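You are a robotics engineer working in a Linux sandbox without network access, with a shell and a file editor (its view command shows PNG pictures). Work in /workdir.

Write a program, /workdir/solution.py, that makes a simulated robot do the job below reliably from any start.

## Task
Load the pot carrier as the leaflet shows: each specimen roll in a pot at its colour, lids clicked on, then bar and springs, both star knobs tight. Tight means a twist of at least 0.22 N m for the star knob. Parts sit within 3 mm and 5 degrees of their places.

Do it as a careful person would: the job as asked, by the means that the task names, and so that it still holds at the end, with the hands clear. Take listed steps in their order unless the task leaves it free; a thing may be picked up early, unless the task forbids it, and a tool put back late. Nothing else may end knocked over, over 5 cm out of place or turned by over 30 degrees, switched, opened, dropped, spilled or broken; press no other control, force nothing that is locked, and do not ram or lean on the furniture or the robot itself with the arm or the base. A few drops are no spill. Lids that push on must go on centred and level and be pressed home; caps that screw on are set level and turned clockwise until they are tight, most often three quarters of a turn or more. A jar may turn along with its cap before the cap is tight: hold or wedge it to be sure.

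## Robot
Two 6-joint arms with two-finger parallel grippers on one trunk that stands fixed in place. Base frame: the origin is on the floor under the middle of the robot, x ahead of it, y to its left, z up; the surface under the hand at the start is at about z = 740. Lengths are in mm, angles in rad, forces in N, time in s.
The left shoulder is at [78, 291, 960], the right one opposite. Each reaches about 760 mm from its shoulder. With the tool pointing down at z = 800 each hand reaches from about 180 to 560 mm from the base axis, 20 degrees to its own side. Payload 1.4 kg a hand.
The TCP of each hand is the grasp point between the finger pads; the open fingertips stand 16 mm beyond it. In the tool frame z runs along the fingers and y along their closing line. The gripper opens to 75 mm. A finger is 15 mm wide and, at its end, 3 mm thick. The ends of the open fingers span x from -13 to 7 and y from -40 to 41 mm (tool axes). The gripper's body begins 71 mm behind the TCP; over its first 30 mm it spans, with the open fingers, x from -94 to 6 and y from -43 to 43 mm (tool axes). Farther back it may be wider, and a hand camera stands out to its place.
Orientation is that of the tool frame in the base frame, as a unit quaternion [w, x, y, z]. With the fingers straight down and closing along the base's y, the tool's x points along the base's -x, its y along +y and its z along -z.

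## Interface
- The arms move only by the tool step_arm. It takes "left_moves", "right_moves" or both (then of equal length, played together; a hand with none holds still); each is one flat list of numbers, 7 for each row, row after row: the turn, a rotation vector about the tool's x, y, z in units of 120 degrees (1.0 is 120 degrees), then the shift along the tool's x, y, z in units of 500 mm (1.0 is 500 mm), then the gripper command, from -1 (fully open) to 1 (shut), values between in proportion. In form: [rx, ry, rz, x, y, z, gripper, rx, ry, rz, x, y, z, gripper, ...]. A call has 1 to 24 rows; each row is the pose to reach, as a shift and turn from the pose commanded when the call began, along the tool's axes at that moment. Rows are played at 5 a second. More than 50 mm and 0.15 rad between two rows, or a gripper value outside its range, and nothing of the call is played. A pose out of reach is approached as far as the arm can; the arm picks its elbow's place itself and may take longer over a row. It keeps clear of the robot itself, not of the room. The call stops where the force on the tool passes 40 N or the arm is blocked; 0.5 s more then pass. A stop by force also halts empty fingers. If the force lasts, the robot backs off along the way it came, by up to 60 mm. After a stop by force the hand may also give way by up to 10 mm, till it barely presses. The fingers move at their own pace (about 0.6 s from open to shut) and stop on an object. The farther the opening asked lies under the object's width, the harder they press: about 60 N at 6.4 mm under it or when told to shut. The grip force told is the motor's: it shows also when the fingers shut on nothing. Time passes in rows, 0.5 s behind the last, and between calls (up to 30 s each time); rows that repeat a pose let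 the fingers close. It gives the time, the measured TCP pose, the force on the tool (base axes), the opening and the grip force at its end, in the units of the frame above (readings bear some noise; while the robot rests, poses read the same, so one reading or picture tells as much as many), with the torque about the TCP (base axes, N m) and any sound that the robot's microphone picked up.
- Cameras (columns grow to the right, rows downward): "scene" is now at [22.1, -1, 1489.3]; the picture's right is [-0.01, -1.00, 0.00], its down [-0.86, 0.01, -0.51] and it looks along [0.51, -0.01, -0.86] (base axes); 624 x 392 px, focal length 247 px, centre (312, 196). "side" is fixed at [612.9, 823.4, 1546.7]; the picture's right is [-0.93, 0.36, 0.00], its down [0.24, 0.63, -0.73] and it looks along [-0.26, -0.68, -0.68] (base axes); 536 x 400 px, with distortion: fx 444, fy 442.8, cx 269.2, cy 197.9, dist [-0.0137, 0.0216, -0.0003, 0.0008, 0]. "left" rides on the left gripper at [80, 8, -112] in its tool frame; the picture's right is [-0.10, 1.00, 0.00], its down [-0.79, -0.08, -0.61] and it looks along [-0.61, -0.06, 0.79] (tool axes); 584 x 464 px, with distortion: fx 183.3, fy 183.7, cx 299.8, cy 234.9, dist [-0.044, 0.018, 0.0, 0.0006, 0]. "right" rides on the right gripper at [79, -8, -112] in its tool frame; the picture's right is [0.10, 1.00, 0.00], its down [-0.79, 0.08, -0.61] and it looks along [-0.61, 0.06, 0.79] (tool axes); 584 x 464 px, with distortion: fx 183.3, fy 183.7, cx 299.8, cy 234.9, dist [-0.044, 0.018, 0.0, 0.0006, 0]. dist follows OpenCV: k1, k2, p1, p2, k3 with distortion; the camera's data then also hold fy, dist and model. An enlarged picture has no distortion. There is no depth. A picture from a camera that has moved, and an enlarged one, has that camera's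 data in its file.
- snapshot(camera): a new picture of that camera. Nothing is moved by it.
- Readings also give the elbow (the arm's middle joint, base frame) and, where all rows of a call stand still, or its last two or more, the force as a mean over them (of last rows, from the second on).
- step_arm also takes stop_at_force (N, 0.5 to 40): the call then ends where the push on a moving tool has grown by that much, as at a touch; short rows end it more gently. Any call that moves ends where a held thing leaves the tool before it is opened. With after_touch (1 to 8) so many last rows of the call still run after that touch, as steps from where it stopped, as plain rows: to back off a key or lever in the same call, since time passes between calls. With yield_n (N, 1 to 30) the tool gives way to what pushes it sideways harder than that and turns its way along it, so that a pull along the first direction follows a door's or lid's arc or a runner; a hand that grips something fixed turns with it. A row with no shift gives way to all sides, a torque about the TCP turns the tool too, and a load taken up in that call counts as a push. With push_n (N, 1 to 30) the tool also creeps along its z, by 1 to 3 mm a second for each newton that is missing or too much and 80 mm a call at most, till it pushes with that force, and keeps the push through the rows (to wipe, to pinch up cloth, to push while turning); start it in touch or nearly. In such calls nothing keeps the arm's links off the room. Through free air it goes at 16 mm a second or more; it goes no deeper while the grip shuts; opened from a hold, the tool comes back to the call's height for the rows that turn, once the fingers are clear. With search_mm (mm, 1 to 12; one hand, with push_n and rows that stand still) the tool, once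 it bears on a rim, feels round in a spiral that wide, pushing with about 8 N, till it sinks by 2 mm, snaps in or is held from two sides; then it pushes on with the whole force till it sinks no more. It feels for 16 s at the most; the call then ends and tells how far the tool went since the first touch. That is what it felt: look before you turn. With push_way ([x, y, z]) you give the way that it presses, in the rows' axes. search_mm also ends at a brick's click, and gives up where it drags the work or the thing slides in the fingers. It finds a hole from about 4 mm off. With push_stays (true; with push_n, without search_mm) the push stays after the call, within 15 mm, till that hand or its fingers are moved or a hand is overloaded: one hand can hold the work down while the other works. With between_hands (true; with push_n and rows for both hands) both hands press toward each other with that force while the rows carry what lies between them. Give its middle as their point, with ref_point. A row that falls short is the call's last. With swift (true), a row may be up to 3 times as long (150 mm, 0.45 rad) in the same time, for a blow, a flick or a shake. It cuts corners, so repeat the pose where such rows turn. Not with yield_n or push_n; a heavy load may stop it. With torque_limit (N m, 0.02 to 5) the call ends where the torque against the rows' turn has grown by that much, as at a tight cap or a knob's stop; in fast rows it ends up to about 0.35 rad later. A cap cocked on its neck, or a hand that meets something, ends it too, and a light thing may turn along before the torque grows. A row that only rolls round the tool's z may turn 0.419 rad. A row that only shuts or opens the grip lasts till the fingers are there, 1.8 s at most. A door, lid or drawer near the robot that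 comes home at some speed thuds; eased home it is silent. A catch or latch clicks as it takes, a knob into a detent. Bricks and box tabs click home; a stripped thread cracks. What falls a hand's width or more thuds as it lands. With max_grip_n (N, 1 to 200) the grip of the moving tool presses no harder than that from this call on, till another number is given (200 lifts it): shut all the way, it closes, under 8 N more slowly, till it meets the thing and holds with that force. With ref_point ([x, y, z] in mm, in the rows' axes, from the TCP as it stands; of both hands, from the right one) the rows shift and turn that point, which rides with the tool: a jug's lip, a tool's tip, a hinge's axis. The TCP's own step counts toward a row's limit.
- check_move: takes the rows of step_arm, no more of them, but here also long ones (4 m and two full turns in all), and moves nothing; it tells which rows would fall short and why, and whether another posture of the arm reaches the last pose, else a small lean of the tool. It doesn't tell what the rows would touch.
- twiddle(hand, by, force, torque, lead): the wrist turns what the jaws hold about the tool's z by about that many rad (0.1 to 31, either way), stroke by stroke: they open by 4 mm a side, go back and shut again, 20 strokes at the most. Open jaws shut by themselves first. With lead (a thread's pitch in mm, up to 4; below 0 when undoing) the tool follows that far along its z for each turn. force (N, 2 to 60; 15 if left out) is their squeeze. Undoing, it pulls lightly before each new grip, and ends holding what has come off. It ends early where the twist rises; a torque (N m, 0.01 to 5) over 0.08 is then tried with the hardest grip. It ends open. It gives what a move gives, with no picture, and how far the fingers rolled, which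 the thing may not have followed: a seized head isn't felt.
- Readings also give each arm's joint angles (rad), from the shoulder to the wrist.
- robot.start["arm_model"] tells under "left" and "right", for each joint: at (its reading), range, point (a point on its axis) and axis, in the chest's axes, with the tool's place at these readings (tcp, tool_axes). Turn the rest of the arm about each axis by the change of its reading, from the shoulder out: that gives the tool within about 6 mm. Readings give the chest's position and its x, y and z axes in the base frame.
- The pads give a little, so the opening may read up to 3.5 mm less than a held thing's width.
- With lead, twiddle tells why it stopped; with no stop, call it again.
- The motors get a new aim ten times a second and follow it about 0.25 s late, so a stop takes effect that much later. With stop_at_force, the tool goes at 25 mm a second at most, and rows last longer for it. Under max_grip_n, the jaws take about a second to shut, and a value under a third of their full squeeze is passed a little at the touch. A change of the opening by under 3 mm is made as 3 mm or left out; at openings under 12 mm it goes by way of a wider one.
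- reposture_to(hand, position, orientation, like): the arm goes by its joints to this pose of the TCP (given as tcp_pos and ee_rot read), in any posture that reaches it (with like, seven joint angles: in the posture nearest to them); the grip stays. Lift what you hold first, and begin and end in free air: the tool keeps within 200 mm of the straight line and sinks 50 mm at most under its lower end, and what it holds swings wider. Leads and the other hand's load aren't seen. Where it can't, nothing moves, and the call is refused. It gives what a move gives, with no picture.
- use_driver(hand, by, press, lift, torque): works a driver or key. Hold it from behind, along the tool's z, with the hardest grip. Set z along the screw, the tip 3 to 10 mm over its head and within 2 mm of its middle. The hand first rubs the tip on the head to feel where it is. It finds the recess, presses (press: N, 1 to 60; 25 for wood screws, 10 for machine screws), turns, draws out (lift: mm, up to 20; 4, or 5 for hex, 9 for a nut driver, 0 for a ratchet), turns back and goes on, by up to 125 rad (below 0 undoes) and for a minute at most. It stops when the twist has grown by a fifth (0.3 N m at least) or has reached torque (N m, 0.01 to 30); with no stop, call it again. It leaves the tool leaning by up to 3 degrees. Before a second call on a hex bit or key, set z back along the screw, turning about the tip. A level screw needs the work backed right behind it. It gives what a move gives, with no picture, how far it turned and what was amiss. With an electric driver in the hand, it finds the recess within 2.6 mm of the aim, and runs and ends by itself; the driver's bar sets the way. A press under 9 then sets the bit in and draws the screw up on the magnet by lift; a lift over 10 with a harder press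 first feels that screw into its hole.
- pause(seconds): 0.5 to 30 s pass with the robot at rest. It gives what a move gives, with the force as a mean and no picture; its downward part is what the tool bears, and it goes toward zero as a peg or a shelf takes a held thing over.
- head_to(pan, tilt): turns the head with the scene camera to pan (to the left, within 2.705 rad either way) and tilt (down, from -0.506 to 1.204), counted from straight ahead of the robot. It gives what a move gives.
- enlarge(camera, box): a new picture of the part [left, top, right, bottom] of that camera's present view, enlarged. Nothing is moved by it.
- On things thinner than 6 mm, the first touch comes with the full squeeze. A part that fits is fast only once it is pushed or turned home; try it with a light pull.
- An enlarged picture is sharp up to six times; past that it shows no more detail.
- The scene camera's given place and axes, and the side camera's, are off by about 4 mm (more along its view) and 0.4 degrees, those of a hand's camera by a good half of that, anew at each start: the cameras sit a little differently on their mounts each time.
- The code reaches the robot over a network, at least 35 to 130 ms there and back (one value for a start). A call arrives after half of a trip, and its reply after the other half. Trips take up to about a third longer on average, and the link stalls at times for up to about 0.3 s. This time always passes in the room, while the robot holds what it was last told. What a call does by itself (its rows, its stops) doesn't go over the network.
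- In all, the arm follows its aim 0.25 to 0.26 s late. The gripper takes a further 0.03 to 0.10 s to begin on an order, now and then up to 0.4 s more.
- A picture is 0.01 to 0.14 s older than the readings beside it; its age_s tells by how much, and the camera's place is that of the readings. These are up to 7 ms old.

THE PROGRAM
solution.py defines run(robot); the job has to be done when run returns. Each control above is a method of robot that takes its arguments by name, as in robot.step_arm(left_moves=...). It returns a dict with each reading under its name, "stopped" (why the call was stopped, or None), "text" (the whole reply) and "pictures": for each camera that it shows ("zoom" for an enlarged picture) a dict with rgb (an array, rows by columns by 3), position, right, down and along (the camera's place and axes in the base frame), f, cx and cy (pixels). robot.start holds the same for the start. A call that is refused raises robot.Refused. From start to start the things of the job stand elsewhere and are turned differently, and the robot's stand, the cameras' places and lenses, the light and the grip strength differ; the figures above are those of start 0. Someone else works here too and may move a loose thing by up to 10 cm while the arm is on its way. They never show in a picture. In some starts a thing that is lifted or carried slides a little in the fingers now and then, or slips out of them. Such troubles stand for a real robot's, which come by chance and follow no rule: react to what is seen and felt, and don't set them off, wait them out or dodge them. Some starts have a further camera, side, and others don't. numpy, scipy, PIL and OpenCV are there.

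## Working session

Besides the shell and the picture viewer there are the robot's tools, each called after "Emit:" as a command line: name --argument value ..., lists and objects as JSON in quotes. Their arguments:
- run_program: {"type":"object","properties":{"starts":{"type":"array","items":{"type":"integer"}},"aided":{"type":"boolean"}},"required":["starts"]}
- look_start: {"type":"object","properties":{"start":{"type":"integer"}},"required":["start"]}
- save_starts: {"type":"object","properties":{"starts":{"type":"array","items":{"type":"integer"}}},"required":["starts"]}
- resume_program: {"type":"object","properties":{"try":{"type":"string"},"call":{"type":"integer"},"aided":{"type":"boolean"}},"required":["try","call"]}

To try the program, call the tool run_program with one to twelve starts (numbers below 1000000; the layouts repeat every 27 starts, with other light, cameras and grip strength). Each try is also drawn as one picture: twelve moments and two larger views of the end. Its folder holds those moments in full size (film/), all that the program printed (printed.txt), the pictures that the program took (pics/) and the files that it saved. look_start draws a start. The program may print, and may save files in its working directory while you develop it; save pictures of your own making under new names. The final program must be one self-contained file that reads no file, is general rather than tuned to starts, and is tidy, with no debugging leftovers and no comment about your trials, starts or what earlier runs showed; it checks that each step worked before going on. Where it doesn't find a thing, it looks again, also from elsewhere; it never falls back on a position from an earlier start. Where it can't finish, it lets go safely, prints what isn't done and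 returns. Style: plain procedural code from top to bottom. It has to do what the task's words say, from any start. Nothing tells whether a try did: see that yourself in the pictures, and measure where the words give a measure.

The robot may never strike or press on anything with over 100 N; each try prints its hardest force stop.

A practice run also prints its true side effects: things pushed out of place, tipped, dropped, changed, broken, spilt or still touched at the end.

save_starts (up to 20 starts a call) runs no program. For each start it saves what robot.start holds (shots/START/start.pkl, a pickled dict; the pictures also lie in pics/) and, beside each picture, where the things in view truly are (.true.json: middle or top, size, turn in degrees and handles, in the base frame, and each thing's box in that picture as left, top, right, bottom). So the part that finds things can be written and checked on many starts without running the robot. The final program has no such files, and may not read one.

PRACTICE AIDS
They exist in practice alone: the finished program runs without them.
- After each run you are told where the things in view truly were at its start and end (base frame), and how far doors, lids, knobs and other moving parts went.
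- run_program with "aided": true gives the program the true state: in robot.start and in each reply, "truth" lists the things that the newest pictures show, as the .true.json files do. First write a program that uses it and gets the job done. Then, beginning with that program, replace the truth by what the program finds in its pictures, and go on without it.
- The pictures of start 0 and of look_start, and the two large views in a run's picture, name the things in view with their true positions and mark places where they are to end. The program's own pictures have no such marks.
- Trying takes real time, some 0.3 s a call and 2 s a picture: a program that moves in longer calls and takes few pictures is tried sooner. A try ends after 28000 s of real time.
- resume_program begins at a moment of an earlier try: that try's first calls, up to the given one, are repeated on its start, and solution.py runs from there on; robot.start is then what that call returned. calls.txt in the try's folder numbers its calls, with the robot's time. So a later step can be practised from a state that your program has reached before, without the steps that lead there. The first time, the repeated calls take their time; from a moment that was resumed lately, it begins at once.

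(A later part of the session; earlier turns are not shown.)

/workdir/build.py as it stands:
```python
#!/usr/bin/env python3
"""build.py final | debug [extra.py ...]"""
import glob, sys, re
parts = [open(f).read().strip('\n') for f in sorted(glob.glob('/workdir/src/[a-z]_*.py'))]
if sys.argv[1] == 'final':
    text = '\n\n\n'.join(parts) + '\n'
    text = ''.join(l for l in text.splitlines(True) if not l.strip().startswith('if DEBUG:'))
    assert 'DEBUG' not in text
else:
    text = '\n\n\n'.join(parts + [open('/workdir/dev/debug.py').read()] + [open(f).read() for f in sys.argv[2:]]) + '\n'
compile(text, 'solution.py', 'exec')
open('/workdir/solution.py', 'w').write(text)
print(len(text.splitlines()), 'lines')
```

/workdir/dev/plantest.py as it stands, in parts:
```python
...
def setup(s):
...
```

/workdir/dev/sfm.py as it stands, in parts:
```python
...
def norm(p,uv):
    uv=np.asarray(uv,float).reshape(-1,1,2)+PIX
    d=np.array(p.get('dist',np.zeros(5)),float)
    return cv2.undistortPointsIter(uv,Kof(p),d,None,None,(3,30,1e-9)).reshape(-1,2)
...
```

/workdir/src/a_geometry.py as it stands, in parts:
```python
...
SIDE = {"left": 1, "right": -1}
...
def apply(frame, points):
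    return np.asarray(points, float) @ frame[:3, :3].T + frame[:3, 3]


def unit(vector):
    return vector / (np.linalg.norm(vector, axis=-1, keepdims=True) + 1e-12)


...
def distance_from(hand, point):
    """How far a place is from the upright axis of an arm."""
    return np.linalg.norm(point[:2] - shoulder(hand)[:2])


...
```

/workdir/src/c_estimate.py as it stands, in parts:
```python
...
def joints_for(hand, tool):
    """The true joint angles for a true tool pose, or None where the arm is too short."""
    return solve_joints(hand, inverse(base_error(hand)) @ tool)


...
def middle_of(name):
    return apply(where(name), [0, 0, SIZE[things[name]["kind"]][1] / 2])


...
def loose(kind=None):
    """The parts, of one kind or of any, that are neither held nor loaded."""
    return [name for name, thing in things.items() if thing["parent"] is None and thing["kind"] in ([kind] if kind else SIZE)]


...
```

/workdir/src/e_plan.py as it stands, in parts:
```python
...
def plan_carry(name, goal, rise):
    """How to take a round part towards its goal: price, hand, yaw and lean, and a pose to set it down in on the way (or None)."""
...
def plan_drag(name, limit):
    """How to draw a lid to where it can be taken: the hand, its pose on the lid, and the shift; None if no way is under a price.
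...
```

```bash
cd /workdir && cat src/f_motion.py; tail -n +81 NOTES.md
```

```text
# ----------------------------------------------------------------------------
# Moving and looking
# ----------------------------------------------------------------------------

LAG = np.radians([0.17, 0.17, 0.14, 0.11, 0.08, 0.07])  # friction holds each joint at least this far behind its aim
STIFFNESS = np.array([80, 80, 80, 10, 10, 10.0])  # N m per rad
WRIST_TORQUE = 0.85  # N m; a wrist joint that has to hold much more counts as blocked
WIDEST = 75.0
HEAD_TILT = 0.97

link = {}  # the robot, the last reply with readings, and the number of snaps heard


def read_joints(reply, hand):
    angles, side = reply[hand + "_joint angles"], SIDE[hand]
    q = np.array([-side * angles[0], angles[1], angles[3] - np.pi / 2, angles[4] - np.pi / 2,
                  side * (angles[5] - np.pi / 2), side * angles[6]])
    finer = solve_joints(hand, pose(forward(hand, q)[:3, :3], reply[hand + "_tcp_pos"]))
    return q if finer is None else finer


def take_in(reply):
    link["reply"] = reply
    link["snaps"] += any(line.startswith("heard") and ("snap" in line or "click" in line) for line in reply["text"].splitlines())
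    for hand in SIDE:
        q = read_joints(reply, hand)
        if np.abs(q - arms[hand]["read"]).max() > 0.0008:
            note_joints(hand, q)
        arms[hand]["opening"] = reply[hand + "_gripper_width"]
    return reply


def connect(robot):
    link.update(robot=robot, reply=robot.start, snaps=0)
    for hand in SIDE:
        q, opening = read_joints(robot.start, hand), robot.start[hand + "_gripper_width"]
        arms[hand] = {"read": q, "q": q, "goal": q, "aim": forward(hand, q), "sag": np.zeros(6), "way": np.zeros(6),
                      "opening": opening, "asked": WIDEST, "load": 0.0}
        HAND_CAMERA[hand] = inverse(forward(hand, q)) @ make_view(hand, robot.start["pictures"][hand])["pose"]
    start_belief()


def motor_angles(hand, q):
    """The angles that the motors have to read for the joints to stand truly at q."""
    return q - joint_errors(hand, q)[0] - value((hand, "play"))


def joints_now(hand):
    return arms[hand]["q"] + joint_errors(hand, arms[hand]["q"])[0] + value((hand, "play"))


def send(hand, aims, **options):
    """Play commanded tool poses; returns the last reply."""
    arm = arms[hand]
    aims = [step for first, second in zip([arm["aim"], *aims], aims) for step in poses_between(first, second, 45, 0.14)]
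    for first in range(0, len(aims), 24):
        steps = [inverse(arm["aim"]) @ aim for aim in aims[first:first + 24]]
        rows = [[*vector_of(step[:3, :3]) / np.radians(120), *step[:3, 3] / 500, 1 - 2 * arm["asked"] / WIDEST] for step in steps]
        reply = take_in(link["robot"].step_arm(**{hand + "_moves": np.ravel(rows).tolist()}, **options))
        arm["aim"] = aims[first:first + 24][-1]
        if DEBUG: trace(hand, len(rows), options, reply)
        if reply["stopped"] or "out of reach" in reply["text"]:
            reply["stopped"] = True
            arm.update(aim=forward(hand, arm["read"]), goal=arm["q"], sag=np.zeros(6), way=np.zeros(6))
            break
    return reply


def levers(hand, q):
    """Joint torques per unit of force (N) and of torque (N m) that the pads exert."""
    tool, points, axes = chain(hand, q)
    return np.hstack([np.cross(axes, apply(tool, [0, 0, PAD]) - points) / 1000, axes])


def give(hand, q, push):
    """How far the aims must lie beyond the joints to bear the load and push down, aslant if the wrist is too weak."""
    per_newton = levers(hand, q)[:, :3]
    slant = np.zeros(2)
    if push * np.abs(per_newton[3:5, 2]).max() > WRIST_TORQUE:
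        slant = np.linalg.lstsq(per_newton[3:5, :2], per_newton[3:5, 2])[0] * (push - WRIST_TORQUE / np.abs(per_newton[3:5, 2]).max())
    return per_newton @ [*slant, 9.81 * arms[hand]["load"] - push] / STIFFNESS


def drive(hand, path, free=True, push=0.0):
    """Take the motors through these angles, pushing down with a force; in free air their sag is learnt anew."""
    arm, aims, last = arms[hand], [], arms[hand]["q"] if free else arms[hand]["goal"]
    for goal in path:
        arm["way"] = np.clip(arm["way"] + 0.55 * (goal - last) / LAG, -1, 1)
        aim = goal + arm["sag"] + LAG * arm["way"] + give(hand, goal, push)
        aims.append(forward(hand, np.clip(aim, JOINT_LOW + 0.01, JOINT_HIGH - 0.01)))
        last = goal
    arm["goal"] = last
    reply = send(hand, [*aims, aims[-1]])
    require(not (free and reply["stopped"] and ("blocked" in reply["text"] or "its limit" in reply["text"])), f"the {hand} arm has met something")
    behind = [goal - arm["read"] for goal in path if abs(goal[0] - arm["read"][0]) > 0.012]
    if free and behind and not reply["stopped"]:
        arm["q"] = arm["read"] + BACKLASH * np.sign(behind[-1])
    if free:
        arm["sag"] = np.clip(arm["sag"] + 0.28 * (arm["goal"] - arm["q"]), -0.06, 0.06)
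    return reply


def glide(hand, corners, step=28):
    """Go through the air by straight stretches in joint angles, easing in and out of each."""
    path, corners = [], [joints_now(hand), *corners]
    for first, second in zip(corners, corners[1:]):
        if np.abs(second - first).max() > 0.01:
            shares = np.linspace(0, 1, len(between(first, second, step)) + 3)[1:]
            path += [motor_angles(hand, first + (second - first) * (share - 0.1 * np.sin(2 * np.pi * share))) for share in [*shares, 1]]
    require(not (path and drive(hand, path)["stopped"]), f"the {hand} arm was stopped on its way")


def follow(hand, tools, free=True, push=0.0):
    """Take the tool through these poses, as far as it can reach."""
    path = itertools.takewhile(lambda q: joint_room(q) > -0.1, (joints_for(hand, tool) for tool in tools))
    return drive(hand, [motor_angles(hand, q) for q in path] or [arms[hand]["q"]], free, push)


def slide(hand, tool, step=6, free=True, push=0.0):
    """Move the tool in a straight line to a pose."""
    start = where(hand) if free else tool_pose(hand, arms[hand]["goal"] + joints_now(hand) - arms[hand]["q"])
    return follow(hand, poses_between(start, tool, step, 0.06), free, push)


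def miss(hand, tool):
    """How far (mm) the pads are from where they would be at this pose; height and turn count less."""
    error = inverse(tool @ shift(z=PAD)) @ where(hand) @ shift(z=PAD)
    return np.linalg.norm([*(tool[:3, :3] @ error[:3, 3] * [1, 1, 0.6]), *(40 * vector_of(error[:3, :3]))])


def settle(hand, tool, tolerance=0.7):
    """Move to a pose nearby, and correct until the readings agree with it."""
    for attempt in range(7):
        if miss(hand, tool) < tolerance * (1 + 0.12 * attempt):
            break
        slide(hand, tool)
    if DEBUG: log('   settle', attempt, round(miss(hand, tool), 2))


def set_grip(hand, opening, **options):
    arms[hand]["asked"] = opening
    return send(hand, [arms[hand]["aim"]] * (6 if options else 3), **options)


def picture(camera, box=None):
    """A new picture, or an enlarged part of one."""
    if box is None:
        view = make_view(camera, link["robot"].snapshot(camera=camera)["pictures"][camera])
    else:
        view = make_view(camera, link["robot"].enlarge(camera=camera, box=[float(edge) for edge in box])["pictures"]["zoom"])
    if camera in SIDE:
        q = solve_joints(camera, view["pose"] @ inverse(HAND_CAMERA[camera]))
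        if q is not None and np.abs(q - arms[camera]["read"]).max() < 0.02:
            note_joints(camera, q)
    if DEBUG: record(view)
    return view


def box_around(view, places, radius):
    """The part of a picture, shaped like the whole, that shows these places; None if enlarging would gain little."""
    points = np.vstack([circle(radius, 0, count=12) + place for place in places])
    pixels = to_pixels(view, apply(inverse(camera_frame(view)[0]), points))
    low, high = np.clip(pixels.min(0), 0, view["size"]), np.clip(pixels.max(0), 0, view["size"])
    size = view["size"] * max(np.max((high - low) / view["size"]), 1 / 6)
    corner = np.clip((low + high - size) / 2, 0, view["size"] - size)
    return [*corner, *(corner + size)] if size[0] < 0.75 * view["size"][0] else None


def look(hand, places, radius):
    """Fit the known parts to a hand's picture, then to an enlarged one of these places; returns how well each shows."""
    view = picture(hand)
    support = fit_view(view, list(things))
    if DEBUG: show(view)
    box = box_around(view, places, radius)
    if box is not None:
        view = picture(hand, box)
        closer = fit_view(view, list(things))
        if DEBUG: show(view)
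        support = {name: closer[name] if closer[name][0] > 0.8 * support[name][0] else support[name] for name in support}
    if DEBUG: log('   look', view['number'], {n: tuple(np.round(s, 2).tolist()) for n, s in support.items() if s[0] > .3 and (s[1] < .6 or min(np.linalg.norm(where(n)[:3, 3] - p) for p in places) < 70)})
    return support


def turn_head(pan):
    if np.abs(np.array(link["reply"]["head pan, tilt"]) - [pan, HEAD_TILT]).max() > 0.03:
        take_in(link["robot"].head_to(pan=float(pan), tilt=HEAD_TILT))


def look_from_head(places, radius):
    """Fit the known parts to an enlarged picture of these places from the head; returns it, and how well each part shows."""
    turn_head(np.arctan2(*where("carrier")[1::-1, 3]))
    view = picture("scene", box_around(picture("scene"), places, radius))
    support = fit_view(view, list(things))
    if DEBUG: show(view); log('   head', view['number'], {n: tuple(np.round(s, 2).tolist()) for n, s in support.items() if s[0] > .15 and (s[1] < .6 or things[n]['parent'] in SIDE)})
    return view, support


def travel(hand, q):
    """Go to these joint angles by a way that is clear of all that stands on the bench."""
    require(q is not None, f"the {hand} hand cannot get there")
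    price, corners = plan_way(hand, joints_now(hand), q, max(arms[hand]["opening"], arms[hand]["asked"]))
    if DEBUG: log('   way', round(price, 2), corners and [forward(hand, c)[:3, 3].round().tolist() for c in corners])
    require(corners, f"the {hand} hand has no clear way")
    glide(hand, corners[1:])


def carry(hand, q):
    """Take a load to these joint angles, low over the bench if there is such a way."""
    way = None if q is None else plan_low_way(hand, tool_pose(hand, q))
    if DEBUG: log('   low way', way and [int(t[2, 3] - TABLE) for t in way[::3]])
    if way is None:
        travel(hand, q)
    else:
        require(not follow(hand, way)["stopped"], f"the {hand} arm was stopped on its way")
```

```bash
cd /workdir && cat dev/plantest.py | head -70; cat dev/debug.py | head -120
```

```text
from lib import *
from lay2 import truth
import json,lib
C=json.load(open('/workdir/dev/carriers.json'))
C.setdefault('11',C['5'])
def setup(s):
    for h in SIDE: arms[h]={'load':0.,'q':np.array([2.1*SIDE[h],0,.1,-.1,0,0]),'opening':75.}
    start_belief()
    x,y,a=C[str(s)];F=on_bench([x,y],a)
    add_thing('carrier','carrier',F,COLOURS)
    for k,t in enumerate(truth(s)):
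        kind=kind_of(t['name']);add_thing('bar' if kind=='bar' else f'{kind}{k}',kind,on_bench(t['centre'],np.radians(t['yaw'])),(t['name'].split()[0],) if kind=='roll' else ())
    L=apply(inverse(F),np.dstack([BENCH,np.zeros(BENCH.shape[:2])]))
    note_clutter((((np.abs(L[...,0])<190)&(L[...,1]>150)&(L[...,1]<260))*250.))
    return F
def fake_pick(h,n,grip):
    kind=things[n]['kind'];T=grip_pose(kind,where(n),*grip);arms[h]['q']=motor_angles(h,joints_for(h,T));arms[h]['opening']=2*SIZE[kind][0]
    take_hold(h,n);arms[h]['q']=motor_angles(h,joints_for(h,shift(z=14)@T))
def fake_carry(h,n,frame,height):
    q=lifted(h,carrying(h,n,shift(z=height)@frame),12);w=q is not None and plan_low_way(h,tool_pose(h,q))
    rel=inverse(where(h))@where(n);arms[h]['load']=0;put(n,None,frame,np.zeros(6))
    if not w: return 'NOWAY'
    z=np.array([(t@rel)[2,3]-TABLE for t in w]);return f'{np.median(z):.0f}/{len(w)}'
if __name__=='__main__':
  for s in eval(sys.argv[1]):
    F=setup(s);t=time.time();out=[]
    for kind,z,rise in(('pot',12,22),('roll',50,46),('lid',85,11),('spring',113,35),('knob',139,9)):
        if kind=='spring' and 'bar' in things:
            try: b=plan_bar();out.append(f"bar:{b[0][0]}{np.degrees(b[2]):.0f}/{np.degrees(b[3]):.0f}")
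            except RuntimeError: out.append('bar:INF')
            put('bar',None,F@shift(z=99),np.zeros(6))
        xs=RING_X[::-1] if kind=='pot' else RING_X if kind in('roll','lid') else POST_X
        left=loose(kind)
        for x in xs:
            if not left: break
            if kind=='roll':
                n=[n for n in left if things[n]['colours'][0]==COLOURS[RING_X.index(x)]]
                if not n: continue
                n=n[0]
            else: n=easiest(left)
            left.remove(n);goal=apply(F,[x,0,z]);txt=kind[0]+':'
            for leg in range(5):
                p,h,grip,stop=plan_carry(n,goal,rise)
                d=kind=='lid' and p>5 and plan_drag(n,p)
                if d:
                    txt+=f"[{p:.1f}]drag{np.linalg.norm(d[2]):.0f}>";put(n,None,shift(*.9*d[2])@where(n),np.zeros(6));continue
                txt+=f"{p:.1f}{h and h[0].upper()}{grip and round(np.degrees(grip[1]))}"
                if h is None: break
                fake_pick(h,n,grip)
                if stop is None:
                    y,pr=yaw_prices(h,n,goal,rise);txt+='('+fake_carry(h,n,pose(turn(2,y[pr.argmin()]),goal),rise)+')';break
                txt+='('+fake_carry(h,n,stop,6)+')>'
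            out.append(txt)
            put(n,None,pose(position=goal if kind!='roll' else apply(F,[x,0,14])),np.zeros(6))
    if 'knob15' in things or any(t['kind']=='knob' for t in things.values()):
        n=[k for k,t in things.items() if t['kind']=='knob'][0]
        for x in POST_X:
            put(n,None,F@shift(x=x,z=136),np.zeros(6));b=plan_strokes(n);out.append(f"st:{b[0][0]}{np.degrees(b[1]):.0f}/{np.degrees(b[3]-b[2]):.0f}")
    print(s,round(time.time()-t),' '.join(out),flush=True)
import sys, zlib, pickle, time, copy, traceback
np.set_printoptions(precision=2, suppress=True, linewidth=200)
DEBUG = True
LOGF = open('log.txt', 'w', buffering=1)
JOINTF = open('joints.txt', 'w', buffering=1)
COUNT = {'call': 0, 'pic': 0}
def log(*a): print(*a, file=LOGF)
def trace(hand, n, options, reply):
    COUNT['call'] += 1
    a = arms[hand]; qa = solve_joints(hand, a['aim'])
    if qa is not None: print(COUNT['call'] + COUNT['pic'], reply['time_s'], SIDE[hand], n, a['load'], *np.round(np.degrees(np.r_[qa, a['read'], a['goal'], a['sag']]), 3), *np.round(a['way'], 2), sys._getframe(3).f_code.co_name, sys._getframe(min(5, len(traceback.extract_stack()) - 1)).f_code.co_name, file=JOINTF)
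    extra = [l for l in reply['text'].split('\n') if not l.startswith(('time_s', 'left_', 'right_', 'chest', 'head', 'left joints', 'right joints', 'stops so far', 'stopped in'))]
    if extra or options or reply['stopped']:
        log('   call', COUNT['call'] + COUNT['pic'], 't', reply['time_s'], hand, n, options, 'F', reply[hand + '_wrist_force'], 'M', reply[hand + '_moment'], 'w', reply[hand + '_gripper_width'], reply[hand + '_gripper_force'], reply['stopped'], extra)
def record(view):
    COUNT['pic'] += 1
    view['number'] = COUNT['pic']
    state = dict(belief=belief, arms=arms, things={n: {k: v for k, v in t.items()} for n, t in things.items()}, cams=HAND_CAMERA,
                 view={k: v for k, v in view.items() if k not in ('rgb', 'channels')}, jpg=cv2.imencode('.png', np.clip(view['rgb'] * 128, 0, 255).astype(np.uint8))[1])
    state['belief'] = {**belief, 'cov': belief['cov'].astype(np.float32)}
    if KEEP: pickle.dump(state, open('v%03d.pkl' % COUNT['pic'], 'wb'))
def show(view, text=''):
    im = np.clip(view['rgb'] * 150, 0, 255).astype(np.uint8)
    for l in view.get('lines', []):
        for p, g in zip(l['pixels'], l['good']): cv2.circle(im, tuple(int(x) for x in p * 8), 7, (0, 255, 0) if g else (255, 0, 255), -1, cv2.LINE_AA, 3)
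    cv2.putText(im, f"{view['number']} {text}", (4, 16), 0, .55, (255, 255, 0), 2)
    cv2.imwrite('f%03d.jpg' % view['number'], im[..., ::-1], [cv2.IMWRITE_JPEG_QUALITY, 88])
KEEP = True
VERBOSE = False
def checkpoint(tag):
    pickle.dump(dict(loaded=loaded, fastened=fastened, belief=belief, arms=arms, things=things, cams=HAND_CAMERA, room={'z': zlib.compress(pickle.dumps(room), 1)}, snaps=link['snaps'], failed=failed_holds, count=COUNT, reply={k: v for k, v in link['reply'].items() if k != 'pictures'}), open(f'cp_{tag}.pkl', 'wb'))
def restore(robot, path):
    S = pickle.load(open(path, 'rb'))
    belief.update(S['belief']); arms.update(S['arms']); things.update(S['things']); HAND_CAMERA.update(S['cams']); room.update(pickle.loads(zlib.decompress(S['room']['z']))); loaded.update(S['loaded']); fastened.update(S['fastened'])
    link.update(robot=robot, reply=S['reply'], snaps=S['snaps'])
def exerted(hand):
    """Force and torque that the pads exert, told from how far the joints are held off their aims."""
    arm = arms[hand]
    aim = solve_joints(hand, arm["aim"])
    torques = STIFFNESS * ((arm["q"] if aim is None else aim) - arm["q"] - arm["sag"] - LAG * arm["way"])
    weights = 1 / (STIFFNESS * LAG)
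    return np.linalg.lstsq(np.vstack([levers(hand, arm["q"]) * weights[:, None], np.diag([0.1, 0.1, 0.1, 8, 8, 0.5])]),
                           np.r_[torques * weights, np.zeros(6)])[0]

def overtighten(hand, tool_at, last, x):
    if not OVERTIGHTEN or x < 0: return
    T = where(hand); yaw = np.arctan2(-T[0, 1], T[1, 1]) - 0.05
    for k in range(30):
        yaw -= 0.05
        reply = follow(hand, [tool_at(yaw)], free=False, push=1.5)
        log('   over', k, reply[hand + '_moment'], exerted(hand), reply['stopped'])
        if reply['stopped'] or reply[hand + '_moment'][2] > 1.0: break
OVERTIGHTEN = False

STOP_AFTER = None
def sabotage(hand, name): pass
def resume(robot): pass
def show_clutter(heights):
    im = cv2.applyColorMap(np.nan_to_num(heights).astype(np.uint8), cv2.COLORMAP_JET); im[heights == 0] = 255; im[np.isnan(heights)] = 150
    for n in things:
        for so in things[n]['solids']: cv2.polylines(im, [cv2.convexHull(((apply(where(n), corners_of(so))[:, :2] - BENCH[0, 0]) / CELL)[:, ::-1].astype(np.int32))], True, (0, 0, 0))
    cv2.imwrite('c%03d.png' % COUNT['pic'], im[::-1, ::-1])
```

```bash
cd /workdir && ./build.py debug && cat > dev/t4.py <<'EOF'
from plantest import *
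for s in eval(sys.argv[1]):
    F=setup(s)
    for n in loose('lid'):
        t=time.process_time()
        p,h,grip,stop=plan_carry(n,apply(F,[0,0,85]),11)
        t1=time.process_time()
        txt=f'{s} {n} d={min(distance_from(h,middle_of(n)) for h in SIDE):.0f} p={p:.1f} t={t1-t:.1f}'
        if p>3.5:
            d=plan_drag(n,p-1); txt+=f' tdrag={time.process_time()-t1:.1f}'
            if d:
                hand,tool,way=d; start=middle_of(n)
                txt+=f' way={np.linalg.norm(way):.0f} behind={(start-apply(tool,[0,0,16]))@unit(way):.0f} tilt={np.degrees(np.arccos(-tool[2,2])):.0f} q={np.degrees(joints_for(hand,tool)).round()}'
        print(txt,flush=True)
EOF
cd dev && timeout 550 python3 t4.py "[3,5,7,18,19,23]" 2>&1 | grep -v "^ " | head -40
```

```text
2301 lines
3 lid11 d=449 p=1.0 t=0.5
3 lid12 d=500 p=0.2 t=0.5
3 lid13 d=616 p=0.6 t=0.4
3 lid14 d=735 p=inf t=0.4 tdrag=3.2 way=170 behind=5 tilt=55 q=[ -6.  86. -54. -85.  12.  99.]
5 lid11 d=613 p=inf t=0.4 tdrag=3.3 way=70 behind=5 tilt=50 q=[ -3.  67. -21. -87.  31. -60.]
5 lid12 d=521 p=0.6 t=0.5
5 lid13 d=696 p=inf t=0.4 tdrag=3.4 way=130 behind=39 tilt=55 q=[  7.  85. -61. -74.  27.  66.]
5 lid14 d=606 p=0.6 t=0.4
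7 lid11 d=504 p=0.1 t=0.5
7 lid12 d=733 p=inf t=0.4 tdrag=3.2 way=130 behind=5 tilt=55 q=[-12.  85. -53. -86.  12.  99.]
7 lid13 d=557 p=1.0 t=0.5
7 lid14 d=666 p=4.3 t=0.4 tdrag=2.3 way=40 behind=36 tilt=65 q=[ -14.   76.  -22. -118.    4.  -88.]
18 lid11 d=519 p=0.6 t=0.5
18 lid12 d=522 p=0.4 t=0.5
18 lid13 d=722 p=inf t=0.4 tdrag=3.3 way=130 behind=5 tilt=55 q=[ -6.  80. -43. -91.  12.  99.]
18 lid14 d=622 p=0.9 t=0.4
19 lid11 d=478 p=1.2 t=0.5
19 lid12 d=626 p=1.2 t=0.4
19 lid13 d=569 p=12.6 t=0.4 tdrag=2.2 way=70 behind=36 tilt=50 q=[ -2.  66. -20. -76.  41. -42.]
19 lid14 d=698 p=inf t=0.4 tdrag=2.5 way=70 behind=36 tilt=65 q=[  -4.   82.  -36. -109.   14.   97.]
23 lid11 d=517 p=0.4 t=0.4
23 lid12 d=678 p=4.6 t=0.4 tdrag=1.8 way=40 behind=36 tilt=45 q=[ -20.   79.  -47.  -75.  -10. -100.]
23 lid13 d=701 p=inf t=0.4 tdrag=4.3 way=100 behind=19 tilt=50 q=[ 10.  82. -50. -81.  -3.  87.]
23 lid14 d=691 p=inf t=0.4 tdrag=3.4 way=70 behind=6 tilt=45 q=[ -10.   75.  -39.  -79.  -10. -100.]
```

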